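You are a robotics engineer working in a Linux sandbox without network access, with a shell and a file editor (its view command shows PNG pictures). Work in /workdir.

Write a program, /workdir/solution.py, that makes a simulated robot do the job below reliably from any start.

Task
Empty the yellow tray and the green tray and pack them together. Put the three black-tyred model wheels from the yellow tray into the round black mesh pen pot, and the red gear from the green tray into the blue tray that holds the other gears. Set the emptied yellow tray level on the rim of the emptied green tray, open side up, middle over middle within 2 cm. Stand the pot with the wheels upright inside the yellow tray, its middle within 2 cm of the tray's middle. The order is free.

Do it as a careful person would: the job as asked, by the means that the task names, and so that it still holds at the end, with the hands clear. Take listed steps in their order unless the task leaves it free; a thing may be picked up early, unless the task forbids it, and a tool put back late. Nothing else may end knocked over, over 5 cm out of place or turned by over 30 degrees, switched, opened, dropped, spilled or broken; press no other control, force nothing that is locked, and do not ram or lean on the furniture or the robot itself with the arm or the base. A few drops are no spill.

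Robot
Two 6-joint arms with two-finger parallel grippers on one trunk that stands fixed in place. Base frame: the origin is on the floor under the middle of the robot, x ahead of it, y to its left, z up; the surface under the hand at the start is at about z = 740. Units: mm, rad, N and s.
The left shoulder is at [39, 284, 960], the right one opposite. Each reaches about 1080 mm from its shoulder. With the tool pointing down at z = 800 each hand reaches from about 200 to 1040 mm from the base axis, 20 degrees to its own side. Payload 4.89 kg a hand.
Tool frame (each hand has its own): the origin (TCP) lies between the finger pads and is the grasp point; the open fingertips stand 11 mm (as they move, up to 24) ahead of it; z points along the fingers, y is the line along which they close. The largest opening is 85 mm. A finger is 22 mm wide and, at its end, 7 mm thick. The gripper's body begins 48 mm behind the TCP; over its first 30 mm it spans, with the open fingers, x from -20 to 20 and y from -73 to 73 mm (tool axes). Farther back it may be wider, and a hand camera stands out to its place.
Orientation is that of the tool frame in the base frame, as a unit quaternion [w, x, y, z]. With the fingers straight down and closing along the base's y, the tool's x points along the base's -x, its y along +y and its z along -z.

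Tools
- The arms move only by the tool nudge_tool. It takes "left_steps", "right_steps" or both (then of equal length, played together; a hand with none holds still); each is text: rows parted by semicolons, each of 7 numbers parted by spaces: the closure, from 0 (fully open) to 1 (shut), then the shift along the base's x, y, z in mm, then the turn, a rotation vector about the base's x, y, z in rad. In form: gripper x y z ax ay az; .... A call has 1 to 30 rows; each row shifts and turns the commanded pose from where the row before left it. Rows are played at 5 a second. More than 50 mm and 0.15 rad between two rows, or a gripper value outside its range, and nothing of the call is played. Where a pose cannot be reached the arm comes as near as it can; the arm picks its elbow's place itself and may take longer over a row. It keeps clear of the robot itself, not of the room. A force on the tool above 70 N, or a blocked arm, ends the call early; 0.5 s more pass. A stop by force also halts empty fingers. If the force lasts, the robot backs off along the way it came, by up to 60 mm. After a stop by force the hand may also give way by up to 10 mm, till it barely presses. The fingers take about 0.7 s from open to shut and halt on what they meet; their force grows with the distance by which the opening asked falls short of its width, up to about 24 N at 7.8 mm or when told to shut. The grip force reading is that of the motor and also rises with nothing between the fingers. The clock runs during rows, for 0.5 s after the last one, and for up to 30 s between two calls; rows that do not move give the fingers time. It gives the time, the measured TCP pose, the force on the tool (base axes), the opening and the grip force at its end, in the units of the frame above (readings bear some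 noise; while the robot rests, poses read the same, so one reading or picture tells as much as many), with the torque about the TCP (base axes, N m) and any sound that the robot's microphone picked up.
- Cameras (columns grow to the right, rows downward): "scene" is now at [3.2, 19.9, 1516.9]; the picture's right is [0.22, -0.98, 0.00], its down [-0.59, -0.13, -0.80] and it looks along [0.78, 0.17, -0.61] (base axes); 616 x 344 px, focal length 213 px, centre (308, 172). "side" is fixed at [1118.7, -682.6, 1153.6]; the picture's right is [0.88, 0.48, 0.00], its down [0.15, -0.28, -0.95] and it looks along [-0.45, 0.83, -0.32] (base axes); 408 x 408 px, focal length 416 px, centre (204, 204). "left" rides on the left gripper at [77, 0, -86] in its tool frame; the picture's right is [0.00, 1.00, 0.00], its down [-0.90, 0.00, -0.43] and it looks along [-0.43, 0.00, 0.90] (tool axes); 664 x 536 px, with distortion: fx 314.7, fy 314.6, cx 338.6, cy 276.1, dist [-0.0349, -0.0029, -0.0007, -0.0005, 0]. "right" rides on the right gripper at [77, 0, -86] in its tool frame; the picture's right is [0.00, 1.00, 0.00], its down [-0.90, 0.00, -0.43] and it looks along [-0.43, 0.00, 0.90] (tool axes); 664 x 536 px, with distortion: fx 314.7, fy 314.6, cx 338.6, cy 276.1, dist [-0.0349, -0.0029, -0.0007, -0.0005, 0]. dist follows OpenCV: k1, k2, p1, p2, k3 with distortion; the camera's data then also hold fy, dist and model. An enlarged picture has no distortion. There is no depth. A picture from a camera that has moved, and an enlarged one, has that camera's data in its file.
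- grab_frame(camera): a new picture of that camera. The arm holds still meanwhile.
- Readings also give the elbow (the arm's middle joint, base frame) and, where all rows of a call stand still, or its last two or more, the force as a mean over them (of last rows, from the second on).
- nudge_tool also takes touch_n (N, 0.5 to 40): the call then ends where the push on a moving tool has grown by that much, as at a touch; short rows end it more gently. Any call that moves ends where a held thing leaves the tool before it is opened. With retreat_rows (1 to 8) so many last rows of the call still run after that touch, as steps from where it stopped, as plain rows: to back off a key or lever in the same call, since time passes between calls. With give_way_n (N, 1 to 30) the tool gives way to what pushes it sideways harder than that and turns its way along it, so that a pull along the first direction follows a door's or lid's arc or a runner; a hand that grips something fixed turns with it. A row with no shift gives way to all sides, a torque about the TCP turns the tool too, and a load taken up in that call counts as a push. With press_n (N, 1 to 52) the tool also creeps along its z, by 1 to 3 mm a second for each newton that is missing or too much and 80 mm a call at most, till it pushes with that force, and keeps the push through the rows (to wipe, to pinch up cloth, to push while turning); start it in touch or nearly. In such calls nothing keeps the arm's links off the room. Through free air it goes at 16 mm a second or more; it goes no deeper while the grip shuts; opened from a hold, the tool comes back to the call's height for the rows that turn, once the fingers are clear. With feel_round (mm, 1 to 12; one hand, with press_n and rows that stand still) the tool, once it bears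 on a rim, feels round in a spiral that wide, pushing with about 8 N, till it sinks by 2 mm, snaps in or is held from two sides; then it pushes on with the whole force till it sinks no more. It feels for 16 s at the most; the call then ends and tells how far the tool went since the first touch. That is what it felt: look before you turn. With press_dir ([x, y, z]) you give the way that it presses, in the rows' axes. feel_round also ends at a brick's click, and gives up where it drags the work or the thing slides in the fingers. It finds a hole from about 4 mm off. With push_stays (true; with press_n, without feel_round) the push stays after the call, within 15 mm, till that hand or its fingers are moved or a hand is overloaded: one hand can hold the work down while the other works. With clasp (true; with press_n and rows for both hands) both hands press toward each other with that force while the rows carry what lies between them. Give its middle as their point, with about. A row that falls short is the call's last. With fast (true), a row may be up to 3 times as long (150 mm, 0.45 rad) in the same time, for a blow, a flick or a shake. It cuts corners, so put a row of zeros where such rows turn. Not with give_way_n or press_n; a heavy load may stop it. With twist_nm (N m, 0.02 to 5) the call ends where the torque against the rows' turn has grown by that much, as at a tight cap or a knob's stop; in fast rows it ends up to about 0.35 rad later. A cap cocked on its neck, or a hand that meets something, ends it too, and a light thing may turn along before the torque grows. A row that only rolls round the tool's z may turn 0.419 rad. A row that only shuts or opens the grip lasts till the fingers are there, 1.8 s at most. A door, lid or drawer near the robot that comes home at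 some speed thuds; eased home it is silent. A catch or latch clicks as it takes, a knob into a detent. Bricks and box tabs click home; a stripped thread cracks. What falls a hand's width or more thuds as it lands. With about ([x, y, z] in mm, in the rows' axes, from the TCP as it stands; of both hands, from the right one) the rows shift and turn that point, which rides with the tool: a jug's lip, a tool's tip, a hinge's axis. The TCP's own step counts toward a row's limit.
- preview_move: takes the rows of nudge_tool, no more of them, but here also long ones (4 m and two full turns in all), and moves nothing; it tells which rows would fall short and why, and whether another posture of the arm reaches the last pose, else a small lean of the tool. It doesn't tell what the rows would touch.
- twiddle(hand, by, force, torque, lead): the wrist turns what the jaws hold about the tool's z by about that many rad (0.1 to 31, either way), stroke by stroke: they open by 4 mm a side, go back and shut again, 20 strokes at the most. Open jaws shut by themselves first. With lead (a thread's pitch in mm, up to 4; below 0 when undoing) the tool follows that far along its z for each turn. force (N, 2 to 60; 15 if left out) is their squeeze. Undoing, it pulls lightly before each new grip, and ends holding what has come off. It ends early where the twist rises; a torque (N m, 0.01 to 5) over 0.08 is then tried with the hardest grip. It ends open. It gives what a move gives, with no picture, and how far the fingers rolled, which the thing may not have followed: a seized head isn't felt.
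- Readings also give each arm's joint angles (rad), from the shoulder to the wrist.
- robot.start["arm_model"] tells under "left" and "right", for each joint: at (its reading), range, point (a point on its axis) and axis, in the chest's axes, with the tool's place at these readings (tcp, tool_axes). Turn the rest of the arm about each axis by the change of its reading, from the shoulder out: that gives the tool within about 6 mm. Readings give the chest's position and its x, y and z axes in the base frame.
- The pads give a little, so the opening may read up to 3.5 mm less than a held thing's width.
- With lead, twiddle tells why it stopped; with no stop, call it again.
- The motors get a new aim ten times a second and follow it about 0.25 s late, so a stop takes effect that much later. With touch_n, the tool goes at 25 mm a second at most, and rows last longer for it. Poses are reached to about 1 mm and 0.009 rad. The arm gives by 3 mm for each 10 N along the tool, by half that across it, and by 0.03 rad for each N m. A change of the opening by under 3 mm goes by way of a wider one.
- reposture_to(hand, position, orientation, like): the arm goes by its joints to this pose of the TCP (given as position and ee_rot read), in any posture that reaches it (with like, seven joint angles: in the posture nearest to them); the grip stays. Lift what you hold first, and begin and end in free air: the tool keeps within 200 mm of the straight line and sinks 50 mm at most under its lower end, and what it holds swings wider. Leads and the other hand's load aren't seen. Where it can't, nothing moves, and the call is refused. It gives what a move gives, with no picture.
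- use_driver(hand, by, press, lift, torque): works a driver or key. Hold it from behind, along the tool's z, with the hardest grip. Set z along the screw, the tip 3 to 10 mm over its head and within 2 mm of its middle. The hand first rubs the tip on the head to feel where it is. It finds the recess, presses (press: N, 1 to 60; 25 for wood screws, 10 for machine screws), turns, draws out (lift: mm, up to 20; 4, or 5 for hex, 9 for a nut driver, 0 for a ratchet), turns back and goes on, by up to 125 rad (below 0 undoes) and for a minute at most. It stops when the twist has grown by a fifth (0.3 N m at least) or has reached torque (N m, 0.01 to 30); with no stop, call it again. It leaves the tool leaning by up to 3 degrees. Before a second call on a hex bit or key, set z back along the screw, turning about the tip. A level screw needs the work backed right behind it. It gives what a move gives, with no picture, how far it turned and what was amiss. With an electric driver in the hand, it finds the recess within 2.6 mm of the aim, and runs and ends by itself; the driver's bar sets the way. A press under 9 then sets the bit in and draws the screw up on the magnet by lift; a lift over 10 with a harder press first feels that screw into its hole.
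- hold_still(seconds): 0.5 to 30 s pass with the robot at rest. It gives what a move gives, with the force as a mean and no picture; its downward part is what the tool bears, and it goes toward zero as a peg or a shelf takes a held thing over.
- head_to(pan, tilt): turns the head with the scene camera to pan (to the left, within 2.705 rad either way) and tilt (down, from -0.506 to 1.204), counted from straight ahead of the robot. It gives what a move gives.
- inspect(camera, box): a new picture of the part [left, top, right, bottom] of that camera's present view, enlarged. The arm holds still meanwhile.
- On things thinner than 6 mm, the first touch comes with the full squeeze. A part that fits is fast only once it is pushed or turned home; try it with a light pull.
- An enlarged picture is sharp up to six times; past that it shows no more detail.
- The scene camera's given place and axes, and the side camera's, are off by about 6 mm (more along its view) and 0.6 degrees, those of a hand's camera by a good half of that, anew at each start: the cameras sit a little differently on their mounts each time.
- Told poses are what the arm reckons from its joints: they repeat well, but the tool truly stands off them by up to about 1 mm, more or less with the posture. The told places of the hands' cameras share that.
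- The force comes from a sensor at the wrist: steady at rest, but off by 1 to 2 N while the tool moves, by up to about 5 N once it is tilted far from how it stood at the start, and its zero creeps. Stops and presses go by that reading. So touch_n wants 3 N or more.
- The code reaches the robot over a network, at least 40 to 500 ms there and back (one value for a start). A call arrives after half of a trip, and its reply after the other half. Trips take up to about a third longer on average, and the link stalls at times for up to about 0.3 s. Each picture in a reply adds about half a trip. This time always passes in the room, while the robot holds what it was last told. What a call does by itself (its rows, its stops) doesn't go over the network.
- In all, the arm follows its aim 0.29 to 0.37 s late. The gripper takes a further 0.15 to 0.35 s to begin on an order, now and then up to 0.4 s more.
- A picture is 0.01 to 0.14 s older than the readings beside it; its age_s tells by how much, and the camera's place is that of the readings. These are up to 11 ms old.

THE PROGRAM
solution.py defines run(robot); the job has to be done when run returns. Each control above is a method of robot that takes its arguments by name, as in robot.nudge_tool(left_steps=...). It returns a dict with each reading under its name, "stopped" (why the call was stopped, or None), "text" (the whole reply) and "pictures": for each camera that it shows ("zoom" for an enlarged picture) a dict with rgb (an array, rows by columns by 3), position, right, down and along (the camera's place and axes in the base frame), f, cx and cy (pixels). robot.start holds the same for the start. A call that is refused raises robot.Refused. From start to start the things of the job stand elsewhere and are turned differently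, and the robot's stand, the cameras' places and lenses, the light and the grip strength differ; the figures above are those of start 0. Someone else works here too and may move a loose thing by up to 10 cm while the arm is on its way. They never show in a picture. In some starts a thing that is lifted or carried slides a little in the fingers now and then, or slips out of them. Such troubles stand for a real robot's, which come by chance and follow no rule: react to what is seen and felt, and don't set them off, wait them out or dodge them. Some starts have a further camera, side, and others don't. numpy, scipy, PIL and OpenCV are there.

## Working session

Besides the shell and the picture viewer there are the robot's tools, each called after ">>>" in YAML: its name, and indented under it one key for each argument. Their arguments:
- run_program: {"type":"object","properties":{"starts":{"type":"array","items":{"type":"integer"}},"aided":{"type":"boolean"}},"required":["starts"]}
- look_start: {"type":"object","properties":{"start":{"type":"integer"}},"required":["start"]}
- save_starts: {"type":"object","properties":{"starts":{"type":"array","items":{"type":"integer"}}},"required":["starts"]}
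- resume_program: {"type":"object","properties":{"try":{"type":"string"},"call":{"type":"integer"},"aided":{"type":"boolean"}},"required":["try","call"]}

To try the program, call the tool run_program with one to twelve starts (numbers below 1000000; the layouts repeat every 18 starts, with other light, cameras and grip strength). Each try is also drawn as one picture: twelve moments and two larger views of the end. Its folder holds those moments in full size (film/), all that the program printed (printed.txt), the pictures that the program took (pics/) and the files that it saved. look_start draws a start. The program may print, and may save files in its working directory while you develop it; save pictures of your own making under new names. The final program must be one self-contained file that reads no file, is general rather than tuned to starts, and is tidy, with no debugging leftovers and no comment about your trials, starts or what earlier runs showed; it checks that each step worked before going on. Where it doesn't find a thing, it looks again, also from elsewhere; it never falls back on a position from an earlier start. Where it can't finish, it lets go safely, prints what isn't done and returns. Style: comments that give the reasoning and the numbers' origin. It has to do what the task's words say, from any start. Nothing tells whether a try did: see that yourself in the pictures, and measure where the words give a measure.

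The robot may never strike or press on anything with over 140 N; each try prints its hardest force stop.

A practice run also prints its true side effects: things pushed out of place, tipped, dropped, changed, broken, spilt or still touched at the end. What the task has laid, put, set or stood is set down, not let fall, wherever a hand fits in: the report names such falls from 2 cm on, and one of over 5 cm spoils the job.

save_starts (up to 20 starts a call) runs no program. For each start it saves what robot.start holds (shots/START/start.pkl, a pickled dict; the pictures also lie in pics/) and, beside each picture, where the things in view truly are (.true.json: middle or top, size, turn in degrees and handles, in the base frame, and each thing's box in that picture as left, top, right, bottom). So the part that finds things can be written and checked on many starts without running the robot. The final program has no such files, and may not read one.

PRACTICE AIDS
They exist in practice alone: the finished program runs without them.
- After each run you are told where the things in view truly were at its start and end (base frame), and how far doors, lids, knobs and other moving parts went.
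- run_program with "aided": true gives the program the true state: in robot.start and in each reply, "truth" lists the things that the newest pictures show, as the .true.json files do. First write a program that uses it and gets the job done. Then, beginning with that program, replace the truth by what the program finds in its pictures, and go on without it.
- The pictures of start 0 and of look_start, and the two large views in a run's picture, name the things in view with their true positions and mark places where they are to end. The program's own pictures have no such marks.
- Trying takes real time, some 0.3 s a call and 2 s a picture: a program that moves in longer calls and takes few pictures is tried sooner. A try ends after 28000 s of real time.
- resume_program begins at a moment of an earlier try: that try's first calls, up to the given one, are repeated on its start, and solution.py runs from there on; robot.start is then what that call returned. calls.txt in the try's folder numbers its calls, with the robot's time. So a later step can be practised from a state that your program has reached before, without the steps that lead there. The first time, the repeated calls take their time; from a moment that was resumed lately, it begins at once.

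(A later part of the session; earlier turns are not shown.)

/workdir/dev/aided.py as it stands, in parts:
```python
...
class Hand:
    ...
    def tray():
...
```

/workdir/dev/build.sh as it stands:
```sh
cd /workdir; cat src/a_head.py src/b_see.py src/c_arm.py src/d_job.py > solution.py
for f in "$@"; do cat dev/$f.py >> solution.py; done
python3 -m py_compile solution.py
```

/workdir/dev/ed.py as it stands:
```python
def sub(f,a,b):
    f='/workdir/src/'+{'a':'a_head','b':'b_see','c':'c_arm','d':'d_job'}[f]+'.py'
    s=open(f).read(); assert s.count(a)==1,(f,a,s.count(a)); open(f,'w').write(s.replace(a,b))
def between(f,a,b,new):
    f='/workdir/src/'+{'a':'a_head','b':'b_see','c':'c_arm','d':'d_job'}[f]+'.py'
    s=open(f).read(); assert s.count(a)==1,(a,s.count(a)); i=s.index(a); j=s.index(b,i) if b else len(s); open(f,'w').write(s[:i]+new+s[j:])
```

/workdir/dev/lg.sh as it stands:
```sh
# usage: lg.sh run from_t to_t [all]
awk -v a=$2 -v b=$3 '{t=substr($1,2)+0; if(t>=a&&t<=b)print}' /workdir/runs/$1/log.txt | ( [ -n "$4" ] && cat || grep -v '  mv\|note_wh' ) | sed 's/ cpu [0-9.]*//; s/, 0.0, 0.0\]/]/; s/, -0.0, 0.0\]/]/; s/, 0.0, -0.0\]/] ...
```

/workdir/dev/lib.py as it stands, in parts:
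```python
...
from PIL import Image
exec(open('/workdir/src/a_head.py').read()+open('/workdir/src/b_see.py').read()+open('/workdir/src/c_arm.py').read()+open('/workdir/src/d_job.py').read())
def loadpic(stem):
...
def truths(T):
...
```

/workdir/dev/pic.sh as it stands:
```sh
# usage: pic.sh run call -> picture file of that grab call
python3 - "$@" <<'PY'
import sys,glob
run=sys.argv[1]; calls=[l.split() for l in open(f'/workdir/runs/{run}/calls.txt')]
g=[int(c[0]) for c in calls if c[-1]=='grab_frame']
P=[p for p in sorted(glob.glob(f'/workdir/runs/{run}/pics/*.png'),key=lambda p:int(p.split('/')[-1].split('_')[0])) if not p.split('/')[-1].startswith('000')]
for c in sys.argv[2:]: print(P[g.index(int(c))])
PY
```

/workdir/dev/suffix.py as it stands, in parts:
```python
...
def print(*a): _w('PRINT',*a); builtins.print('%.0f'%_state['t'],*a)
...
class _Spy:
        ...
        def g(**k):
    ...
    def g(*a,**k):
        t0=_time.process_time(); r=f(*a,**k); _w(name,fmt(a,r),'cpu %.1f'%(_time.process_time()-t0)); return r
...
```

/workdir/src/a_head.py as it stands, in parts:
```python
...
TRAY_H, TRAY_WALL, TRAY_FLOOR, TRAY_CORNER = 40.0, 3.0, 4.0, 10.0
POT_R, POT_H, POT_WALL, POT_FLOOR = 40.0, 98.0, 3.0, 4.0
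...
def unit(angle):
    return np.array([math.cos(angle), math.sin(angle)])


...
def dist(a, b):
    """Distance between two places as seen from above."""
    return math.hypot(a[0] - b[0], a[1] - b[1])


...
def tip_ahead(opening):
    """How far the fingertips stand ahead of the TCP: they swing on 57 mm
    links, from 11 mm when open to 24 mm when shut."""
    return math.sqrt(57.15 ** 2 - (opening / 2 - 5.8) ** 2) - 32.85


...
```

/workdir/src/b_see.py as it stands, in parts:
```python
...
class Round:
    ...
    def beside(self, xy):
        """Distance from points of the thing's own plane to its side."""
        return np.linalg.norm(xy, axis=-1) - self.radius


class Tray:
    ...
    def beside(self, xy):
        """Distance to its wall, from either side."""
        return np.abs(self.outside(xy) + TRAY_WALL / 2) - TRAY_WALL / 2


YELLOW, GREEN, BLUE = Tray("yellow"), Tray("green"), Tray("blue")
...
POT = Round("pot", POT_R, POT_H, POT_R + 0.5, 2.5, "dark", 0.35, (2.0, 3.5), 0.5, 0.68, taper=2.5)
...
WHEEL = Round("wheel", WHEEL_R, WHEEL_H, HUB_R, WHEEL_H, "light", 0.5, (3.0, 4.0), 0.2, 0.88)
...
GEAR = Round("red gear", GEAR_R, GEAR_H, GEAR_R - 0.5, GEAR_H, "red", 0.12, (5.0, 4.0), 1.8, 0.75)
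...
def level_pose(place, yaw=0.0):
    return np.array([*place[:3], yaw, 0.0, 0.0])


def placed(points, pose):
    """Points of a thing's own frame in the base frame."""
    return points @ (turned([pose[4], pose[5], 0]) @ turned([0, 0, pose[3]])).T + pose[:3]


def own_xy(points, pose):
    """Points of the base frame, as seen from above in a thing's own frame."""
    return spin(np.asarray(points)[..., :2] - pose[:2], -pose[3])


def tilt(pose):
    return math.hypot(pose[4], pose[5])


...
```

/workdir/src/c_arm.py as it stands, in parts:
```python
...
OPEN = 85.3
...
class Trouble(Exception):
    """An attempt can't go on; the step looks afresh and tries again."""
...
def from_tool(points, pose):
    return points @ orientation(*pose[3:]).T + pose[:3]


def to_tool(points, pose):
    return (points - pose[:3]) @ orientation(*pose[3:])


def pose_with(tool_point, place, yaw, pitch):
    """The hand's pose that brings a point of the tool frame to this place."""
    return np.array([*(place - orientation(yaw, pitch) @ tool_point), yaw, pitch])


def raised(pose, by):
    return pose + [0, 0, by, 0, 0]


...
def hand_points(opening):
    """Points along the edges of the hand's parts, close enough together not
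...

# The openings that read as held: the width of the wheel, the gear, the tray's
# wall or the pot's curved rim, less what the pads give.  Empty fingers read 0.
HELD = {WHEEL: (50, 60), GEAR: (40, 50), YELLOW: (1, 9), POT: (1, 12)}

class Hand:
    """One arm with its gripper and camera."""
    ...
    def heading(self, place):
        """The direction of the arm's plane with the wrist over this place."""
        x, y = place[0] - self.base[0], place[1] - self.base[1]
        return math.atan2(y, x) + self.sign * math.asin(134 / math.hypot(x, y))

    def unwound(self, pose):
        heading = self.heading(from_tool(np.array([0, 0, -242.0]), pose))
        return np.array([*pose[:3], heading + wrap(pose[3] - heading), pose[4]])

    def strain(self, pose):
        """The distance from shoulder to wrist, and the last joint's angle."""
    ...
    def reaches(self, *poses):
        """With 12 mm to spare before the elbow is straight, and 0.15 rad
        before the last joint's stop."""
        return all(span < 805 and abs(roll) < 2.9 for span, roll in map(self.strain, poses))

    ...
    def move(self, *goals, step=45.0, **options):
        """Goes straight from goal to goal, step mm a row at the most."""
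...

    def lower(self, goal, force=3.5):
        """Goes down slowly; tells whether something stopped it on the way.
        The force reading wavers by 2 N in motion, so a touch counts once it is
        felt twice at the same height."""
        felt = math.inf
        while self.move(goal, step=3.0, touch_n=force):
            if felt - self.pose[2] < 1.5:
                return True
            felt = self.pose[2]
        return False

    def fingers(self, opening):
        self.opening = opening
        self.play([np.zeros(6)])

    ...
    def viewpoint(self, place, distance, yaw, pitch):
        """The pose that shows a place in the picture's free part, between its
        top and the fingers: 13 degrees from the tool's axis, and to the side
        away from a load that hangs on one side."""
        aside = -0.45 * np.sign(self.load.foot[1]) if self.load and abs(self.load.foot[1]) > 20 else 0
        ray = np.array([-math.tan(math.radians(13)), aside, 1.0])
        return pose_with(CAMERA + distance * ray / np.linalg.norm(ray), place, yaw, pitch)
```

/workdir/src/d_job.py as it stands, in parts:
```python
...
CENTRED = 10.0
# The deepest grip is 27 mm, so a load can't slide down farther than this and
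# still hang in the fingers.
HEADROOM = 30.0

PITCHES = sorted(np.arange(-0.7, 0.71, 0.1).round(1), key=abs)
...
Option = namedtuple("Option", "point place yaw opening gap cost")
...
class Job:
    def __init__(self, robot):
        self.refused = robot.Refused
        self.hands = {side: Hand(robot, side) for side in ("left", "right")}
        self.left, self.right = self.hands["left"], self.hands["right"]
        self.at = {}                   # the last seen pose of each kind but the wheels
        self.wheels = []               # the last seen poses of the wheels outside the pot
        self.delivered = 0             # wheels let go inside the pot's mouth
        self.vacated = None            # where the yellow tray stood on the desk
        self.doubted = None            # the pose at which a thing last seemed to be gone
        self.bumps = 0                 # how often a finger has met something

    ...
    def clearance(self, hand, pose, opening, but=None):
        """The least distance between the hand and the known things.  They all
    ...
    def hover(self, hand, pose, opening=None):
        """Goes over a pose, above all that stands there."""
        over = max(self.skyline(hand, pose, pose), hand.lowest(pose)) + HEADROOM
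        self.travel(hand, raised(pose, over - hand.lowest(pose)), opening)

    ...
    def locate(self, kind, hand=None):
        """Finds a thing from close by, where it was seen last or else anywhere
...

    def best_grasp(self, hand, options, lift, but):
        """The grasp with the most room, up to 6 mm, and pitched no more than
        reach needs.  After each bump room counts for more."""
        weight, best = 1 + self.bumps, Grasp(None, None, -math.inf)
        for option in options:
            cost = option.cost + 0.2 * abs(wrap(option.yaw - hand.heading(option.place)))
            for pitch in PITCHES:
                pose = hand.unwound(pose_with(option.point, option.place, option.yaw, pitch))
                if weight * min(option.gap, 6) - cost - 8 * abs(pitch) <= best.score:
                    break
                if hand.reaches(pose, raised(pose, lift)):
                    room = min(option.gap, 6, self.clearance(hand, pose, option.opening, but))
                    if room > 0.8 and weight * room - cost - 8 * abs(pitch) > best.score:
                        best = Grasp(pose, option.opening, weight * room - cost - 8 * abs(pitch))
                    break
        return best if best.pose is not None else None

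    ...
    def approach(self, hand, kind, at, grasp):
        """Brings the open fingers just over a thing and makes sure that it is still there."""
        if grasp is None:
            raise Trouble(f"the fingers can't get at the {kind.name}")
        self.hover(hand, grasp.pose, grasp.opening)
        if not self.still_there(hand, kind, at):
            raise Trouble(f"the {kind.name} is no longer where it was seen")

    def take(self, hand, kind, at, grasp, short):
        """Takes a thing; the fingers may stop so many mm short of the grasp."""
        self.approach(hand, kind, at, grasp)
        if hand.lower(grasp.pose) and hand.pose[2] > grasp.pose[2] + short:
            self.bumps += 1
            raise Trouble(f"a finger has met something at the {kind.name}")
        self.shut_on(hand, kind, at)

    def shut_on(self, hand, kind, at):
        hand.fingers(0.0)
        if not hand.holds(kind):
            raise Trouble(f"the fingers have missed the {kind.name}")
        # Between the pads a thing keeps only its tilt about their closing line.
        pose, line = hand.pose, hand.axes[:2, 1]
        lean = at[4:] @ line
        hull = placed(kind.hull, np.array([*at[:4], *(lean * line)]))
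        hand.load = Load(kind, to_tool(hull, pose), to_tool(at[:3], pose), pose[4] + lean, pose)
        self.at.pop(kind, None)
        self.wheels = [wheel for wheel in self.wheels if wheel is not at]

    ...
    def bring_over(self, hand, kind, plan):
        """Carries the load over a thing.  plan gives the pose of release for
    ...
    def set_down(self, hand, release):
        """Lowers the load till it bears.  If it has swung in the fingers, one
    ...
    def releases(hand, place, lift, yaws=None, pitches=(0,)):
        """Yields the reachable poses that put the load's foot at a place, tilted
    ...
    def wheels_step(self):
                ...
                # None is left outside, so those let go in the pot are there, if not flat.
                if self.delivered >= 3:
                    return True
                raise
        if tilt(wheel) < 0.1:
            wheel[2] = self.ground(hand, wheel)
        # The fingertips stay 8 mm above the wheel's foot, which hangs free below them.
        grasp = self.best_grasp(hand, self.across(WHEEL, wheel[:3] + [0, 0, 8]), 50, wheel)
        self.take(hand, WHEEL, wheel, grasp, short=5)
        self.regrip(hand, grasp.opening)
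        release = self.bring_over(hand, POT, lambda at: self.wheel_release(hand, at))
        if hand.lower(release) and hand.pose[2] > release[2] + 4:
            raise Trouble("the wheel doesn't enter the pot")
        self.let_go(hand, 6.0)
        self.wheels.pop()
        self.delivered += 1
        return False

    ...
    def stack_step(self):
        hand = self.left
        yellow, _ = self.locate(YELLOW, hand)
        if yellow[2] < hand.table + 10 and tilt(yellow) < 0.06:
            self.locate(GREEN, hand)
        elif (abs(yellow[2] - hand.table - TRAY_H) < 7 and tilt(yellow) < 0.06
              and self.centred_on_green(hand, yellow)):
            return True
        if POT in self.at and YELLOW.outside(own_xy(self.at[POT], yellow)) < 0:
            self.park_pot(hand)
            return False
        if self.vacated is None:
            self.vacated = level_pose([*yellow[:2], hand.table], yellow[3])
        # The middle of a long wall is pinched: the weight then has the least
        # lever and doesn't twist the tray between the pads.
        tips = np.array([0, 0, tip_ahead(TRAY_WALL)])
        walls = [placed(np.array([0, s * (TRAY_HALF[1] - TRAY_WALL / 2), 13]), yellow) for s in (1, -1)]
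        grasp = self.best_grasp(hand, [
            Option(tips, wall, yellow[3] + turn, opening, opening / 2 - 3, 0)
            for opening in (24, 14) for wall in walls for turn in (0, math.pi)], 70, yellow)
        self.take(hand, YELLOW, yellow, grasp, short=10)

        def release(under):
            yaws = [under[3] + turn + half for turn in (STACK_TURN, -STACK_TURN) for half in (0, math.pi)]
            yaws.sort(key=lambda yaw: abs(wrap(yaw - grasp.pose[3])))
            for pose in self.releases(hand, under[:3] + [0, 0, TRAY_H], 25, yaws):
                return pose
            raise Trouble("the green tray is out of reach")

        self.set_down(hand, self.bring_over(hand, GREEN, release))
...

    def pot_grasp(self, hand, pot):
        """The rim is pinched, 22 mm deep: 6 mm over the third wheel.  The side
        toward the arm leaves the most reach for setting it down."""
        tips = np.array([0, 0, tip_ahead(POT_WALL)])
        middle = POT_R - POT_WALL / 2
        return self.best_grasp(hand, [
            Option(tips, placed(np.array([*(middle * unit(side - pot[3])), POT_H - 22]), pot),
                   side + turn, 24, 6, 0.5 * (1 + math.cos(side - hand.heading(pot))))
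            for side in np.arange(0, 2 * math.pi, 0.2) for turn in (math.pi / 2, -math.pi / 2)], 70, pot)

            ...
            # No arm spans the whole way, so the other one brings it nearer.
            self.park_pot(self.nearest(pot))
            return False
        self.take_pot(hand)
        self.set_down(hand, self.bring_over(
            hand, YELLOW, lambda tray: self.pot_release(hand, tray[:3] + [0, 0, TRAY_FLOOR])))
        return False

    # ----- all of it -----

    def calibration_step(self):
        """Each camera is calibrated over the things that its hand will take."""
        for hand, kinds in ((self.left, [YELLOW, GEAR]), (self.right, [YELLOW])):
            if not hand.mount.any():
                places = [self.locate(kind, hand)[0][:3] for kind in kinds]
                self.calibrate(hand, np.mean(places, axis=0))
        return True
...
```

```bash
cd /workdir && cat > /tmp/t.py <<'EOF'
exec(open('/workdir/dev/lib.py').read())
class R: Refused=Exception
for s in range(18):
    R.start=pickle.load(open(f'shots/{s}/start.pkl','rb'))
    T=[t for f in glob.glob(f'shots/{s}/pics/*.true.json') for t in json.load(open(f))['things']]
    if s==0: print([t for t in T if t['name']=='pen pot'][0]); print([t for t in T if 'desk' in t['name'] or 'table' in t['name']][:1])
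    T=dict(truths(T)); out=[]
    for side in ('right','left'):
        h=Hand(R,side); tips=np.array([0,0,tip_ahead(80)])
        def need(place,lift):
            for p in np.arange(0,0.9,0.05):
                pose=pose_with(tips,place,h.heading(place),p)
                if h.reaches(pose,raised(pose,lift)): return round(p,2)
        out.append((side,need(T[POT][:3]+[0,0,70],45),need(T[GREEN][:3]+[0,0,44+70],66)))
    print(s,T[POT][:2],T[GREEN][:2],out)
EOF
python3 /tmp/t.py | sed 's/np.float64//g'
```

```text
{'name': 'pen pot', 'centre': [802.0, -217.0, 789.0], 'size': [80.0, 80.0, 98.0], 'yaw': -161.0, 'tilt': 0, 'foot_top_z': [740.0, 838.0], 'box': [141, 269, 196, 352]}
[]
0 [ 802. -217.] [740. 250.] [('right', (0.0), (0.3)), ('left', (0.35), (0.0))]
1 [ 770. -338.] [740. 300.] [('right', (0.0), (0.45)), ('left', (0.65), (0.0))]
2 [ 700. -318.] [690. 250.] [('right', (0.0), (0.15)), ('left', (0.3), (0.0))]
3 [ 792. -303.] [740. 250.] [('right', (0.0), (0.3)), ('left', (0.55), (0.0))]
4 [ 726. -171.] [690. 250.] [('right', (0.0), (0.15)), ('left', (0.0), (0.0))]
5 [ 695. -261.] [690. 300.] [('right', (0.0), (0.3)), ('left', (0.15), (0.0))]
6 [ 823. -381.] [690. 250.] [('right', (0.0), (0.15)), ('left', None, (0.0))]
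7 [ 715. -339.] [690. 250.] [('right', (0.0), (0.15)), ('left', (0.45), (0.0))]
8 [ 935. -131.] [790. 250.] [('right', (0.1), (0.45)), ('left', (0.6), (0.0))]
9 [ 667. -167.] [740. 300.] [('right', (0.0), (0.45)), ('left', (0.0), (0.0))]
10 [ 710. -213.] [740. 300.] [('right', (0.0), (0.45)), ('left', (0.05), (0.0))]
11 [884. -80.] [740. 250.] [('right', (0.0), (0.3)), ('left', (0.25), (0.0))]
12 [ 691. -308.] [740. 300.] [('right', (0.0), (0.45)), ('left', (0.25), (0.0))]
13 [ 770. -331.] [740. 300.] [('right', (0.0), (0.45)), ('left', (0.6), (0.0))]
14 [ 651. -333.] [690. 300.] [('right', (0.0), (0.3)), ('left', (0.25), (0.0))]
15 [ 865. -437.] [790. 250.] [('right', (0.0), (0.45)), ('left', None, (0.0))]
16 [ 702. -405.] [690. 250.] [('right', (0.0), (0.15)), ('left', (0.65), (0.0))]
17 [ 689. -329.] [690. 300.] [('right', (0.0), (0.3)), ('left', (0.35), (0.0))]
```

View /workdir/runs/015_start17/film.png

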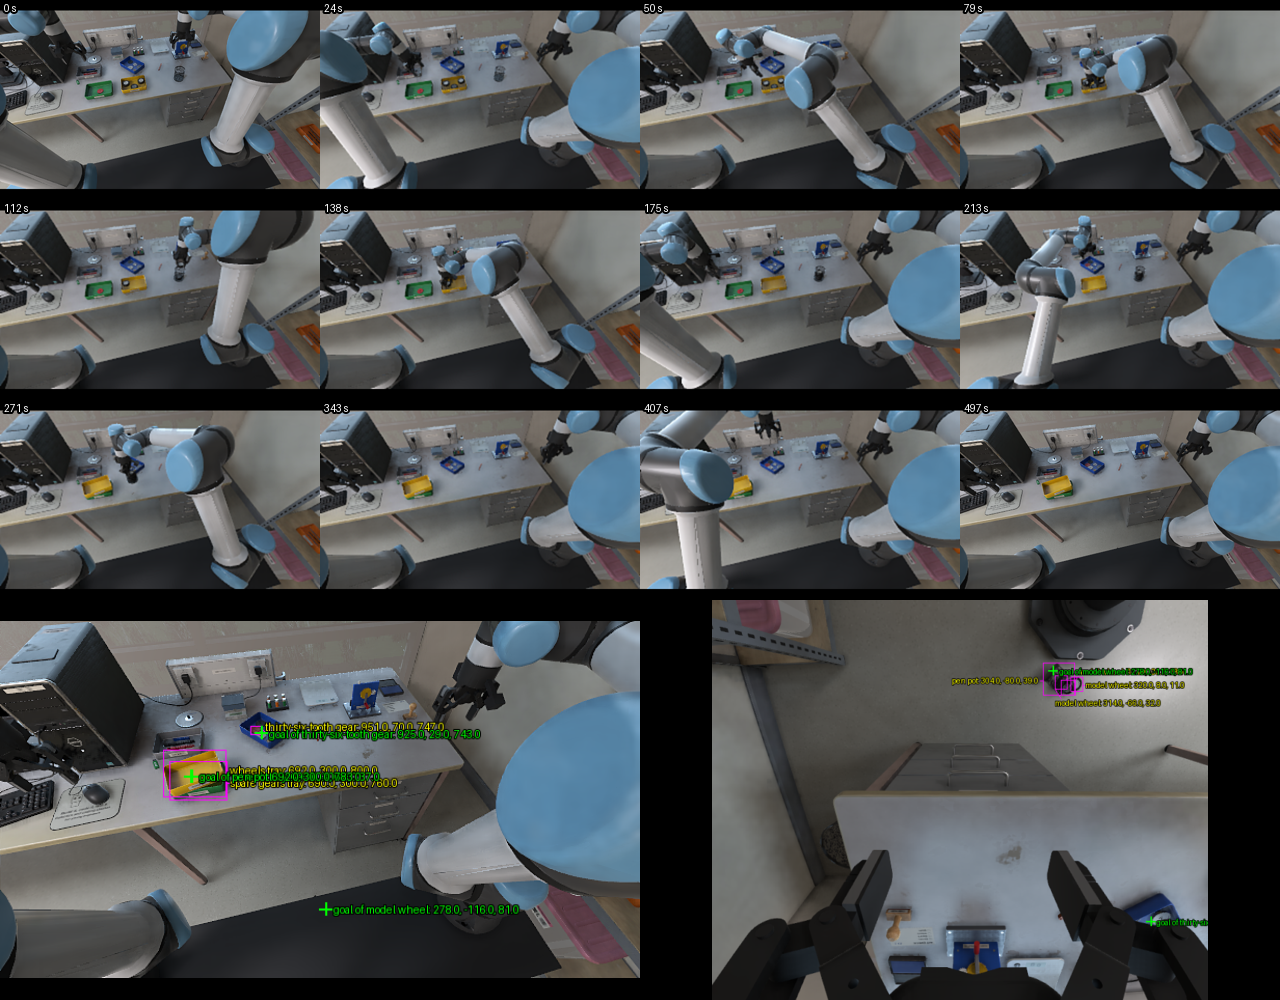

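```bash
cd /workdir && cp -r src /tmp/src_pinch && cat > /tmp/e.py <<'EOF'
exec(open('dev/ed.py').read())
sub('c','''# The openings that read as held: the width of the wheel, the gear, the tray's
# wall or the pot's curved rim, less what the pads give.  Empty fingers read 0.
HELD = {WHEEL: (50, 60), GEAR: (40, 50), YELLOW: (1, 9), POT: (1, 12)}''','''# The openings that read as held: the width of the wheel, the gear, the tray's
# wall or the pot, less what the pads give.  Empty fingers read 0.
HELD = {WHEEL: (50, 60), GEAR: (40, 50), YELLOW: (1, 9), POT: (72, 83)}''')
between('c','    def lower(self','    def fingers','''    def creep(self, goal, force=3.5):
        """Goes slowly; tells whether something stopped it on the way.  The
        force reading wavers by 2 N in motion, so a touch counts once it is
        felt twice at the same place."""
        felt = np.full(3, math.inf)
        while self.move(goal, step=3.0, touch_n=force):
            if np.linalg.norm(felt - self.pose[:3]) < 1.5:
                return True
            felt = self.pose[:3]
        return False

''')
sub('c','''        top and the fingers: 13 degrees from the tool's axis, and to the side
        away from a load that hangs on one side."""
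        aside = -0.45 * np.sign(self.load.foot[1]) if self.load and abs(self.load.foot[1]) > 20 else 0
''','''        top and the fingers: 13 degrees from the tool's axis, and 27 degrees to
        the side to see past the tray or the pot in the hand."""
        bulky = self.load and self.load.kind in (YELLOW, POT)
        aside = -math.copysign(0.5, self.load.foot[1]) if bulky else 0
''')
s=open('src/d_job.py').read().replace('hand.lower(','hand.creep('); open('src/d_job.py','w').write(s)
sub('d','''    def best_grasp(self, hand, options, lift, but):''','''    def best_grasp(self, hand, options, lift, but, pitches=PITCHES):''')
sub('d','''            for pitch in PITCHES:
                pose = hand.unwound(pose_with(option.point''','''            for pitch in pitches:
                pose = hand.unwound(pose_with(option.point''')
between('d','    def take(self, hand','    def shut_on','''    def reach_for(self, hand, kind, at, grasp, short):
        """Lowers the open fingers; they may stop so many mm short of the grasp."""
        self.approach(hand, kind, at, grasp)
        if hand.creep(grasp.pose) and hand.pose[2] > grasp.pose[2] + short:
            self.bumps += 1
            raise Trouble(f"a finger has met something at the {kind.name}")

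''')
sub('d','''        self.take(hand, WHEEL, wheel, grasp, short=5)
''','''        self.reach_for(hand, WHEEL, wheel, grasp, short=5)
        self.shut_on(hand, WHEEL, wheel)
''')
sub('d','''        self.take(hand, YELLOW, yellow, grasp, short=10)
''','''        self.reach_for(hand, YELLOW, yellow, grasp, short=10)
        self.shut_on(hand, YELLOW, yellow)
''')
sub('d','''            self.park_pot(hand)
            return False
        if self.vacated is None:
            self.vacated = level_pose([*yellow[:2], hand.table], yellow[3])
''','''            self.park_pot()
            return False
        if self.vacated is None:
            self.vacated = np.array([*yellow[:2], hand.table])
''')
between('d','    def pot_grasp(self','    # ----- all of it','''    def pot_grasp(self, hand, pot, place):
        """The pot is gripped across, so that it hangs straight and would drop
        straight, at a pitch with which the hand also gets to a place.  That
        leaves only 2.5 mm beside each open pad, so the fingers come down short
        of its middle, with the tips 30 mm below the rim."""
        pad, up = np.array([0, 0, tip_ahead(2 * POT_R) - 14]), np.array([0, 0, POT_H - 16])
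        pitches = [pitch for pitch in PITCHES if pitch >= 0 and hand.reaches(
            raised(pose_with(pad, place + up, hand.heading(place), pitch), 70))]
        return self.best_grasp(hand, [
            Option(pad, placed(up, pot) - [*(POT_ENTRY * unit(yaw)), 0], yaw, OPEN, 6, 0)
            for yaw in hand.heading(pot) + np.arange(-2.8, 2.81, 0.2)], 110, pot, pitches)

    def carrier(self, place):
        """The hand that is best placed to bring the pot to a place, if any is."""
        grasps = {hand: self.pot_grasp(hand, self.at[POT], place) for hand in self.hands.values()}
        return max((hand for hand in grasps if grasps[hand]), key=lambda hand: grasps[hand].score, default=None)

    def take_pot(self, hand, place):
        pot, _ = self.locate(POT, hand)
        grasp = self.pot_grasp(hand, pot, place)
        self.reach_for(hand, POT, pot, grasp, short=8)
        hand.creep(grasp.pose + [*(POT_ENTRY * unit(grasp.pose[3])), 0, 0, 0])
        self.pot_stood = False
        self.shut_on(hand, POT, pot)

    def pot_release(self, hand, place):
        for pose in self.releases(hand, place, 60):
            return pose
        raise Trouble("the place for the pot is out of reach")

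    def park_pot(self):
        """Stands the pot where the yellow tray stood, which is free for sure."""
        hand = self.carrier(self.vacated)
        if hand is None:
            raise Trouble("the pot is out of reach")
        self.take_pot(hand, self.vacated)
        release = self.pot_release(hand, self.vacated)
        self.hover(hand, release)
        self.set_down(hand, release)

    def pot_step(self):
        floor = self.at[YELLOW][:3] + [0, 0, TRAY_FLOOR]
        pot, _ = self.locate(POT)
        if self.pot_stood and abs(pot[2] - floor[2]) < 8 and tilt(pot) < 0.06 and dist(pot, floor) < CENTRED:
            return True
        hand = self.carrier(floor)
        if hand is None:
            # No arm spans the whole way, so the pot is first brought nearer.
            self.park_pot()
            return False
        self.take_pot(hand, floor)
        self.set_down(hand, self.bring_over(
            hand, YELLOW, lambda tray: self.pot_release(hand, tray[:3] + [0, 0, TRAY_FLOOR])))
        self.pot_stood = True
        return False

''')
sub('d','''        self.vacated = None ''','''        self.pot_stood = False         # the pot was set down in the tray, and didn't just fall there
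        self.vacated = None ''')
sub('d','''# The deepest grip is 27 mm, so a load can't slide down farther than this and
# still hang in the fingers.
HEADROOM = 30.0
''','''# The deepest grip is 30 mm, so a load can't slide down farther than this and
# still hang in the fingers.
HEADROOM = 30.0
# This far short of the pot's middle there are 5 mm beside each open pad.
POT_ENTRY = 25.0
''')
EOF
python3 /tmp/e.py; cat > /tmp/t.py <<'EOF'
exec(open('/workdir/dev/lib.py').read())
class R: Refused=Exception
for s in range(18):
    R.start=pickle.load(open(f'shots/{s}/start.pkl','rb'))
    T=dict(truths([t for f in glob.glob(f'shots/{s}/pics/*.true.json') for t in json.load(open(f))['things']]))
    J=Job(R); J.at={POT:T[POT],GREEN:T[GREEN],BLUE:T[BLUE],YELLOW:T[GREEN]+[0,0,40,0.26,0,0]}
    floor=J.at[YELLOW][:3]+[0,0,4]; t0=time.time()
    h=J.carrier(floor); g=J.pot_grasp(h,T[POT],floor); fin=g.pose+[*(POT_ENTRY*unit(g.pose[3])),0,0,0]
    print(s,h.side,g.pose.round(1),'own clearance entry %.1f final %.1f'%(J.clearance(h,g.pose,OPEN),J.clearance(h,fin,OPEN)),'span %.0f'%h.strain(fin)[0],'%.1fs'%(time.time()-t0))
for p in np.arange(0,0.8,0.1):
    pad=np.array([0,0,tip_ahead(80)-14]); fin=pose_with(pad,T[POT][:3]+[0,0,82],0,p); ent=fin-[25,0,0,0,0]
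    P=from_tool(hand_points(80),fin); P=P[np.abs(to_tool(P,fin)[:,2]-tip_ahead(80))>36.]; r=POT.beside(own_xy(P,T[POT])); 
    print(round(p,1),round(J.clearance(h,ent,OPEN),1),round(J.clearance(h,fin,OPEN),1),'links shut',np.maximum(r,P[:,2]-838).min().round(1))
EOF
python3 /tmp/t.py
```

```text
0 left [ 7.812e+02 -2.036e+02  8.210e+02 -6.000e-01  3.000e-01] own clearance entry 4.0 final 2.6 span 804 0.0s
1 right [ 7.456e+02 -3.362e+02  8.211e+02 -1.000e-01  5.000e-01] own clearance entry 3.7 final 2.6 span 500 0.0s
2 right [ 6.752e+02 -3.167e+02  8.210e+02 -1.000e-01  2.000e-01] own clearance entry 4.2 final 2.6 span 494 0.0s
3 right [ 7.673e+02 -3.024e+02  8.210e+02 -0.000e+00  3.000e-01] own clearance entry 4.0 final 2.6 span 566 0.0s
4 left [ 7.050e+02 -1.574e+02  8.209e+02 -6.000e-01 -0.000e+00] own clearance entry 4.8 final 2.6 span 787 0.0s
5 left [ 6.756e+02 -2.454e+02  8.209e+02 -7.000e-01  1.000e-01] own clearance entry 4.5 final 2.6 span 803 0.0s
6 right [ 7.984e+02 -3.779e+02  8.210e+02 -1.000e-01  2.000e-01] own clearance entry 4.2 final 2.6 span 611 0.0s
7 right [ 6.903e+02 -3.370e+02  8.210e+02 -1.000e-01  2.000e-01] own clearance entry 4.2 final 2.6 span 507 0.0s
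8 right [ 9.109e+02 -1.352e+02  8.211e+02  2.000e-01  5.000e-01] own clearance entry 3.7 final 2.6 span 709 0.0s
9 left [ 6.465e+02 -1.527e+02  8.209e+02 -6.000e-01 -0.000e+00] own clearance entry 4.8 final 2.6 span 741 0.0s
10 left [ 6.897e+02 -1.984e+02  8.209e+02 -6.000e-01 -0.000e+00] own clearance entry 4.8 final 2.6 span 804 0.0s
11 left [ 8.613e+02 -7.030e+01  8.210e+02 -4.000e-01  3.000e-01] own clearance entry 4.0 final 2.6 span 790 0.0s
12 left [ 6.759e+02 -2.883e+02  8.210e+02 -9.000e-01  2.000e-01] own clearance entry 4.2 final 2.6 span 811 0.0s
13 right [ 7.456e+02 -3.294e+02  8.211e+02 -1.000e-01  5.000e-01] own clearance entry 3.7 final 2.6 span 500 0.0s
14 left [ 6.331e+02 -3.158e+02  8.210e+02 -8.000e-01  2.000e-01] own clearance entry 4.2 final 2.6 span 806 0.0s
15 right [ 8.409e+02 -4.324e+02  8.211e+02 -2.000e-01  5.000e-01] own clearance entry 3.7 final 2.6 span 591 0.0s
16 right [ 6.776e+02 -4.004e+02  8.210e+02 -2.000e-01  2.000e-01] own clearance entry 4.2 final 2.6 span 488 0.0s
17 left [ 6.707e+02 -3.124e+02  8.210e+02 -7.000e-01  3.000e-01] own clearance entry 4.0 final 2.6 span 805 0.0s
0.0 4.8 2.6 links shut 8.0
0.1 4.5 2.6 links shut 6.8
0.2 4.2 2.6 links shut 5.4
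0.3 4.0 2.6 links shut 3.7
0.4 3.8 2.6 links shut 3.2
0.5 3.7 2.6 links shut 3.0
0.6 3.6 2.6 links shut 2.9
0.7 3.5 2.6 links shut 2.9
```

```bash
cd /workdir && sed -i 's/np.arange(-2.8, 2.81, 0.2)\], 110, pot, pitches)/np.arange(-2.8, 2.81, 0.2)], 140, pot, pitches)/' src/d_job.py && sh dev/build.sh suffix
```

```text
(no output)
```

>>> run_program:
  starts: [17,0,8,1]
  aided: true

```text
start 17: the program ran to its end; ended at 323 s after 152 calls; force stops 0; side effects: none; picture: runs/016_start17/film.png
truly, at the start (base frame, mm): model wheel middle [716.0, 100.0, 755.0], turned -52.0 degrees; pen pot middle [689.0, -329.0, 789.0], turned 63.0 degrees; model wheel middle [664.0, 40.0, 755.0], turned -58.0 degrees; model wheel middle [716.0, -20.0, 755.0], turned -62.0 degrees; thirty-six-tooth gear middle [690.0, 300.0, 747.0], turned -90.0 degrees; gears tray top [925.0, 29.0, 743.0], turned 39.0 degrees; wheels tray middle [690.0, 40.0, 760.0], turned -90.0 degrees; spare gears tray middle [690.0, 300.0, 760.0], turned -90.0 degrees; wheels tray top [690.0, 40.0, 743.0], turned -90.0 degrees; nine-hole beam middle [860.0, -210.0, 745.0], turned -28.0 degrees; generator crank middle [963.0, -450.0, 823.0], turned to -0.0 degrees (shut 0.0, open 360.0); fifteen-hole beam middle [878.0, 384.0, 749.0], turned -88.0 degrees; memory stick middle [834.0, 484.0, 744.0], turned -70.0 degrees; eleven-hole beam middle [906.0, 390.0, 749.0], turned -91.0 degrees; beams tray middle [920.0, 390.0, 760.0], turned -90.0 degrees
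truly, at the end (base frame, mm): model wheel middle [692.0, 299.0, 843.0], turned -51.0 degrees; pen pot middle [692.0, 299.0, 833.0], turned 63.0 degrees; model wheel middle [692.0, 299.0, 799.0], turned -62.0 degrees; model wheel middle [689.0, 300.0, 821.0], turned -57.0 degrees; thirty-six-tooth gear middle [953.0, 67.0, 750.0], turned -105.0 degrees; gears tray top [925.0, 29.0, 743.0], turned 39.0 degrees; wheels tray middle [693.0, 299.0, 800.0], turned -105.0 degrees; spare gears tray middle [690.0, 300.0, 760.0], turned -90.0 degrees; wheels tray top [693.0, 299.0, 783.0], turned -105.0 degrees
truly, parts that move: generator crank turns from 0 (shut) to 360 (open) degrees: -0 at the start, -0 to -0 on the way, -0 at the end; generator pinion turns from 0 (shut) to 360 (open) degrees: 0 at the start, 0 to 0 on the way, 0 at the end; top drawer slides from 0 (shut) to 380 (open) mm: 0 at the start, 0 to 0 on the way, 0 at the end; kitchen scale tare button slides from 0 (shut) to 2 (open) mm: -0 at the start, -0 to -0 on the way, -0 at the end; charger lid turns from 0 (shut) to 110 (open) degrees: -0 at the start, -0 to -0 on the way, -0 at the end; tower power button slides from 0 (shut) to 2 (open) mm: -0 at the start, -0 to -0 on the way, -0 at the end
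323 Done.

start 0: the program ran to its end; ended at 347 s after 160 calls; force stops 0; side effects: none; picture: runs/016_start0/film.png
truly, at the start (base frame, mm): model wheel middle [766.0, 50.0, 755.0], turned -52.0 degrees; pen pot middle [802.0, -217.0, 789.0], turned -161.0 degrees; model wheel middle [714.0, -10.0, 755.0], turned -58.0 degrees; model wheel middle [766.0, -70.0, 755.0], turned -62.0 degrees; thirty-six-tooth gear middle [740.0, 250.0, 747.0], turned -90.0 degrees; gears tray top [968.0, 105.0, 743.0], turned -45.0 degrees; wheels tray middle [740.0, -10.0, 760.0], turned -90.0 degrees; spare gears tray middle [740.0, 250.0, 760.0], turned -90.0 degrees; wheels tray top [740.0, -10.0, 743.0], turned -90.0 degrees; nine-hole beam middle [910.0, -260.0, 745.0], turned -28.0 degrees
truly, at the end (base frame, mm): model wheel middle [741.0, 242.0, 843.0], turned -56.0 degrees; pen pot middle [742.0, 249.0, 833.0], turned -172.0 degrees; model wheel middle [743.0, 248.0, 799.0], turned -72.0 degrees; model wheel middle [746.0, 244.0, 821.0], turned -72.0 degrees; thirty-six-tooth gear middle [1020.0, 78.0, 747.0], turned -98.0 degrees; gears tray top [968.0, 105.0, 743.0], turned -45.0 degrees; wheels tray middle [740.0, 250.0, 800.0], turned -75.0 degrees; spare gears tray middle [740.0, 250.0, 760.0], turned -90.0 degrees; wheels tray top [740.0, 250.0, 783.0], turned -75.0 degrees
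truly, parts that move: generator crank turns from 0 (shut) to 360 (open) degrees: -0 at the start, -0 to -0 on the way, -0 at the end; kitchen scale tare button slides from 0 (shut) to 2 (open) mm: -0 at the start, -0 to -0 on the way, -0 at the end; top drawer slides from 0 (shut) to 380 (open) mm: 0 at the start, 0 to 0 on the way, 0 at the end; charger lid turns from 0 (shut) to 110 (open) degrees: -0 at the start, -0 to -0 on the way, -0 at the end; main mouse second button slides from 0 (shut) to 1 (open) mm: -0 at the start, -0 to -0 on the way, -0 at the end; generator pinion turns from 0 (shut) to 360 (open) degrees: 0 at the start, 0 to 0 on the way, 0 at the end
277 Looking again: the pot has slipped out of the fingers.
347 Done.

start 8: the program ran to its end; ended at 334 s after 147 calls; force stops 0; side effects: none; picture: runs/016_start8/film.png
truly, at the start (base frame, mm): model wheel middle [816.0, 50.0, 755.0], turned -52.0 degrees; pen pot middle [935.0, -131.0, 789.0], turned -130.0 degrees; model wheel middle [764.0, -10.0, 755.0], turned -58.0 degrees; model wheel middle [816.0, -70.0, 755.0], turned -62.0 degrees; thirty-six-tooth gear middle [790.0, 250.0, 747.0], turned -90.0 degrees; gears tray top [1025.0, 67.0, 743.0], turned -143.0 degrees; wheels tray middle [790.0, -10.0, 760.0], turned -90.0 degrees; spare gears tray middle [790.0, 250.0, 760.0], turned -90.0 degrees; wheels tray top [790.0, -10.0, 743.0], turned -90.0 degrees
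truly, at the end (base frame, mm): model wheel middle [796.0, 251.0, 843.0], turned 80.0 degrees; pen pot middle [790.0, 251.0, 833.0], turned -124.0 degrees; model wheel middle [792.0, 249.0, 799.0], turned 153.0 degrees; model wheel middle [797.0, 247.0, 821.0], turned -28.0 degrees; thirty-six-tooth gear middle [997.0, 41.0, 753.0], turned -99.0 degrees; gears tray top [1025.0, 67.0, 743.0], turned -143.0 degrees; wheels tray middle [791.0, 250.0, 800.0], turned -105.0 degrees; spare gears tray middle [790.0, 250.0, 760.0], turned -90.0 degrees; wheels tray top [791.0, 250.0, 783.0], turned -105.0 degrees
truly, parts that move: charger lid turns from 0 (shut) to 110 (open) degrees: -0 at the start, -0 to -0 on the way, -0 at the end; eject button slides from 0 (shut) to 2 (open) mm: -0 at the start, -0 to -0 on the way, -0 at the end
334 Done.

start 1: the program ran to its end; ended at 316 s after 154 calls; force stops 0; side effects: none; picture: runs/016_start1/film.png
truly, at the start (base frame, mm): model wheel middle [766.0, 100.0, 755.0], turned -52.0 degrees; pen pot middle [770.0, -338.0, 789.0], turned 109.0 degrees; model wheel middle [714.0, 40.0, 755.0], turned -58.0 degrees; model wheel middle [766.0, -20.0, 755.0], turned -62.0 degrees; thirty-six-tooth gear middle [740.0, 300.0, 747.0], turned -90.0 degrees; gears tray top [969.0, 128.0, 743.0], turned -49.0 degrees; wheels tray middle [740.0, 40.0, 760.0], turned -90.0 degrees; spare gears tray middle [740.0, 300.0, 760.0], turned -90.0 degrees; wheels tray top [740.0, 40.0, 743.0], turned -90.0 degrees
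truly, at the end (base frame, mm): model wheel middle [733.0, 301.0, 821.0], turned -30.0 degrees; pen pot middle [739.0, 299.0, 833.0], turned 130.0 degrees; model wheel middle [738.0, 299.0, 799.0], turned -39.0 degrees; model wheel middle [740.0, 303.0, 843.0], turned -40.0 degrees; thirty-six-tooth gear middle [1012.0, 101.0, 747.0], turned -99.0 degrees; gears tray top [969.0, 128.0, 743.0], turned -49.0 degrees; wheels tray middle [740.0, 300.0, 800.0], turned -75.0 degrees; spare gears tray middle [740.0, 300.0, 760.0], turned -90.0 degrees; wheels tray top [740.0, 300.0, 783.0], turned -75.0 degrees
truly, parts that move: generator crank turns from 0 (shut) to 360 (open) degrees: -0 at the start, -0 to -0 on the way, -0 at the end; generator pinion turns from 0 (shut) to 360 (open) degrees: 0 at the start, 0 to 0 on the way, 0 at the end; kitchen scale tare button slides from 0 (shut) to 2 (open) mm: -0 at the start, -0 to -0 on the way, -0 at the end; top drawer slides from 0 (shut) to 380 (open) mm: 0 at the start, 0 to 0 on the way, 0 at the end; middle drawer slides from 0 (shut) to 380 (open) mm: 0 at the start, 0 to 0 on the way, 0 at the end; charger lid turns from 0 (shut) to 110 (open) degrees: -0 at the start, -0 to -0 on the way, -0 at the end; main mouse second button slides from 0 (shut) to 1 (open) mm: -0 at the start, -0 to -0 on the way, -0 at the end; main mouse wheel turns from 0 (shut) to 360 (open) degrees: -0 at the start, -0 to -0 on the way, -0 at the end
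261 Looking again: the pot is no longer where it was seen.
316 Done.
```

```bash
cd /workdir; python3 dev/odd.py 016 | grep -v "w 6[78].*thud"; cat > dev/lp.sh <<'EOF'
W=${W:-210} sh /workdir/dev/lg.sh $1 $2 $3 all | grep -v note_wh | sed "s/('model ', ([0-9., -]*), 0, [0-9]*),\? \?/w /g; s/; the commanded pose.*//"
EOF
W=400 sh dev/lp.sh 016_start0 256 335; echo; W=400 sh dev/lp.sh 016_start1 250 305
```

```text
== 016_start0 [347 #160] PRINT Done.
   [277 #129] PRINT Looking again: the pot has slipped out of the fingers.
== 016_start1 [316 #154] PRINT Done.
   [229 #108]   still? green tray [3.29, -0.02, -0.0, 0.04, 0.0, 0.0] 0.92 0.31 clar 1.0
   [261 #128]   still? pot [4.39, 0.05, -2.99, 0.0, -0.0, -0.0] 0.9 1.0 clar 0.89
   [261 #128] PRINT Looking again: the pot is no longer where it was seen.
   [268 #134]   still? pot [4.56, 0.3, -2.72, 0.0, -0.0, -0.0] 0.93 1.0 clar 0.9
== 016_start8 [334 #147] PRINT Done.
   [206 #91]   still? blue tray [2.62, -1.58, -0.94, -0.01, 0.0, -0.0] 1.0 0.72 clar 1.0
== 016_start17 [323 #152] PRINT Done.
   [278 #131]   still? pot [2.18, -2.21, -1.52, -0.0, 0.0, -0.0] 0.92 1.0 clar 0.98
   [294 #136]   still? yellow tray [0.31, 0.45, -0.83, -0.0, 0.0, -0.0] 0.88 0.71 clar 0.98
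[259 #122]   mv left 20  [778.1, -166.0, 952.5] F [-0.6, -0.2, 0.2] w 85.3 
[259 #123] close_look ('left', 'pot', [803.47, -217.18, 739.69, -0.0])
[259 #123] best_grasp ([782.71, -203.83, 820.68, -0.57, 0.3], 85.3, 3.6)
[265 #124]   mv left 24  [782.6, -203.8, 880.5] F [-1.4, 0.1, 0.4] w 85.3 
[265 #125]   still? pot [1.8, -0.64, -2.18, -0.0] 0.9 1.0 clar 0.98
[270 #126]   mv left 21 touch [782.3, -204.0, 821.2] F [-1.2, 0.2, 0.8] w 85.3 
[273 #127]   mv left 10 touch [804.4, -217.3, 820.1] F [-1.6, 0.0, 0.2] w 85.3 
[275 #128]   mv left 1  [804.3, -217.3, 820.4] F [-1.2, 0.2, 0.3] w 78.8 
[275 #128]   TRUE [w ]
[277 #129]   mv left 22  [797.4, -155.6, 930.4] F [-1.0, -0.4, 0.6] w 0.0 stopped in row 8 (left hand): the held thing left the tool
[277 #129]   TRUE [w w w ('pen po', (783.0, -228.0, 789.0), 0, 0)]
[277 #129] PRINT Looking again: the pot has slipped out of the fingers.
[278 #130]   mv left 1  [796.8, -158.4, 929.5] F [-1.5, -0.2, -0.1] w 14.0 
[280 #131]   mv left 3  [796.8, -158.5, 984.7] F [-1.2, -0.1, -0.2] w 14.0 
[284 #132]   mv left 20  [450.0, 480.3, 1080.4] F [-0.2, -0.3, 0.5] w 14.0 
[288 #133]   mv right 14  [833.9, -196.7, 1061.7] F [0.3, -0.2, 0.0] w 85.3 
[290 #135]   mv right 6  [817.2, -270.8, 951.5] F [0.5, 0.0, -0.3] w 85.3 
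[290 #136] close_look ('right', 'pot', [783.54, -228.14, 739.4, 0.0])
[290 #136] best_grasp ([763.06, -214.36, 820.39, -0.59, 0.3], 85.3, 3.6)
[290 #136] best_grasp ([758.93, -230.09, 820.39, 0.08, 0.3], 85.3, 3.6)
[295 #137]   mv right 13  [450.1, -479.6, 1079.5] F [0.5, 0.5, 0.7] w 85.3 
[299 #138]   mv left 20  [771.1, -174.0, 951.4] F [0.0, -0.8, 0.6] w 85.3 
[299 #139] close_look ('left', 'pot', [784.56, -228.18, 739.69, 0.0])
[299 #139] best_grasp ([764.07, -214.41, 820.68, -0.59, 0.3], 85.3, 3.6)
[305 #140]   mv left 22  [764.3, -213.9, 881.1] F [-0.8, -0.1, 0.2] w 85.3 
[305 #141]   still? pot [0.99, -0.64, -1.35, -0.0] 0.74 1.0 clar 0.97
[310 #142]   mv left 22 touch [764.3, -213.8, 820.4] F [-1.2, 0.0, 0.3] w 85.3 
[313 #143]   mv left 10 touch [784.4, -228.3, 820.0] F [-1.0, 0.2, 0.6] w 85.3 
[315 #144]   mv left 1  [784.7, -228.3, 820.2] F [-1.9, 0.4, 0.2] w 78.1 
[315 #144]   TRUE [w w ('pen po', (784.0, -228.0, 789.0), 0, 0)]
[320 #145]   mv left 23  [742.7, 249.2, 930.0] F [-1.1, -0.5, -1.5] w 78.1 
[320 #145]   TRUE [w w w ('pen po', (742.0, 249.0, 899.0), 0, 0)]
[320 #146]   TRUE [w ]
[320 #146]   still? yellow tray [-0.37, 0.18, -1.57, 0.01] 1.0 0.6 clar 1.0
[326 #147]   mv left 25 touch [742.3, 248.9, 864.3] F [-1.0, -0.5, -1.3] w 78.1 stopped in row 24 (left hand): TOUCH
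[326 #147]   TRUE [w w w ('pen po', (742.0, 249.0, 833.0), 0, 0)]
[327 #148]   mv left 4 touch [742.5, 249.1, 864.4] F [-1.0, -0.1, -1.7] w 78.1 stopped in row 2 (left hand): TOUCH
[327 #148]   TRUE [w w w ]
[328 #149]   mv left 1  [742.6, 248.8, 864.7] F [-1.0, -0.2, 0.8] w 85.3 
[328 #149]   TRUE [w ]
[330 #150]   mv left 3  [742.4, 248.8, 919.1] F [-0.9, 0.1, -0.1] w 85.3 
[332 #151]   mv left 8  [786.6, 215.0, 996.3] F [0.6, 0.4, 0.5] w 85.3 
[332 #152] close_look ('left', 'pot', [742.99, 248.88, 783.69, 0.0])
[334 #153]   mv left 4  [785.9, 217.4, 1008.1] F [1.1, 0.4, 0.4] w 85.3 
[334 #154] close_look ('left', 'yellow tray', [741.59, 249.99, 779.69, 1.84])

[250 #120]   mv left 13  [610.2, 385.5, 945.5] F [0.5, 0.6, 0.7] w 85.2 
[250 #121] centred_on_green (True, [740.14, 299.32, 739.55, 1.57])
[253 #122]   mv left 11  [450.5, 479.2, 1079.2] F [1.0, 0.2, 0.6] w 85.2 
[256 #123]   mv right 13  [826.6, -340.7, 951.6] F [-0.1, -0.1, 0.1] w 85.2 
[256 #124] close_look ('right', 'pot', [771.7, -336.83, 740.1, 0.0])
[256 #124] best_grasp ([752.83, -321.36, 821.23, -0.69, 0.6], 85.3, 1.2)
[256 #124] best_grasp ([747.27, -335.07, 821.17, -0.07, 0.5], 85.3, 2.0)
[258 #125]   mv right 4  [827.7, -341.7, 952.9] F [-1.1, 0.1, -0.1] w 85.2 
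[258 #126] close_look ('right', 'pot', [772.0, -336.8, 740.1, 0.0])
[258 #126] best_grasp ([747.57, -335.05, 821.17, -0.07, 0.5], 85.3, 2.0)
[261 #127]   mv right 9  [746.6, -334.5, 883.0] F [2.1, -0.1, -0.3] w 85.2 
[261 #128]   still? pot [4.39, 0.05, -2.99, 0.0] 0.9 1.0 clar 0.89
[261 #128] PRINT Looking again: the pot is no longer where it was seen.
[264 #129]   mv right 9  [828.0, -340.5, 952.2] F [-0.8, -0.7, 0.1] w 85.2 
[264 #130] close_look ('right', 'pot', [771.78, -336.59, 740.1, 0.0])
[264 #130] best_grasp ([752.91, -321.12, 821.23, -0.69, 0.6], 85.3, 1.2)
[264 #130] best_grasp ([747.35, -334.84, 821.17, -0.07, 0.5], 85.3, 2.0)
[265 #131]   mv right 4  [826.8, -340.5, 952.4] F [-0.5, -0.4, 0.2] w 85.2 
[265 #132] close_look ('right', 'pot', [771.81, -336.64, 740.1, -0.0])
[265 #132] best_grasp ([747.38, -334.89, 821.17, -0.07, 0.5], 85.3, 2.0)
[268 #133]   mv right 9  [747.6, -335.6, 881.9] F [3.1, 0.4, -0.1] w 85.2 
[268 #134]   still? pot [4.56, 0.3, -2.72, 0.0] 0.93 1.0 clar 0.9
[274 #135]   mv right 22 touch [747.7, -335.7, 821.0] F [2.4, -0.2, 0.0] w 85.2 
[276 #136]   mv right 10 touch [772.5, -336.6, 821.1] F [1.8, -0.5, -1.1] w 85.2 
[278 #137]   mv right 1  [772.4, -336.7, 821.4] F [2.0, -0.2, -0.7] w 79.2 
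[278 #137]   TRUE [w w ('pen po', (770.0, -337.0, 789.0), 0, 0)]
[284 #138]   mv right 28  [741.3, 299.0, 931.2] F [2.0, -0.1, -1.9] w 78.8 
[284 #138]   TRUE [w w w ('pen po', (739.0, 298.0, 898.0), 0, 1)]
[284 #139]   still? yellow tray [0.45, 1.04, -1.21, 0.0] 0.95 0.68 clar 0.99
[290 #140]   mv right 26 touch [741.9, 299.9, 866.0] F [1.7, -0.8, -1.2] w 78.8 stopped in row 24 (right hand): TOUCH
[290 #140]   TRUE [w w w ('pen po', (740.0, 298.0, 833.0), 0, 1)]
[291 #141]   mv right 4 touch [741.0, 299.7, 865.8] F [2.1, -0.5, -1.5] w 78.8 stopped in row 3 (right hand): TOUCH
[291 #141]   TRUE [w w w ('pen po', (739.0, 298.0, 833.0), 0, 0)]
[292 #142]   mv right 1  [741.0, 299.7, 866.0] F [1.6, 0.3, -0.8] w 85.2 
[292 #142]   TRUE [w ('pen po', (739.0, 299.0, 833.0), 0, 0)]
[294 #143]   mv right 3  [741.2, 298.8, 920.8] F [1.5, -0.6, -0.9] w 85.2 
[299 #144]   mv right 22  [450.3, -479.1, 1079.4] F [-0.2, 0.2, -0.4] w 85.2 
[302 #145]   mv left 12  [794.6, 300.0, 996.7] F [0.8, 0.1, 1.0] w 85.2 
[302 #146] close_look ('left', 'pot', [739.74, 298.31, 783.58, -0.0])
[304 #147]   mv left 4  [797.0, 301.1, 1008.4] F [1.3, -0.2, 0.5] w 85.2 
[304 #148] close_look ('left', 'yellow tray', [740.73, 299.1, 779.58, 1.84])
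```

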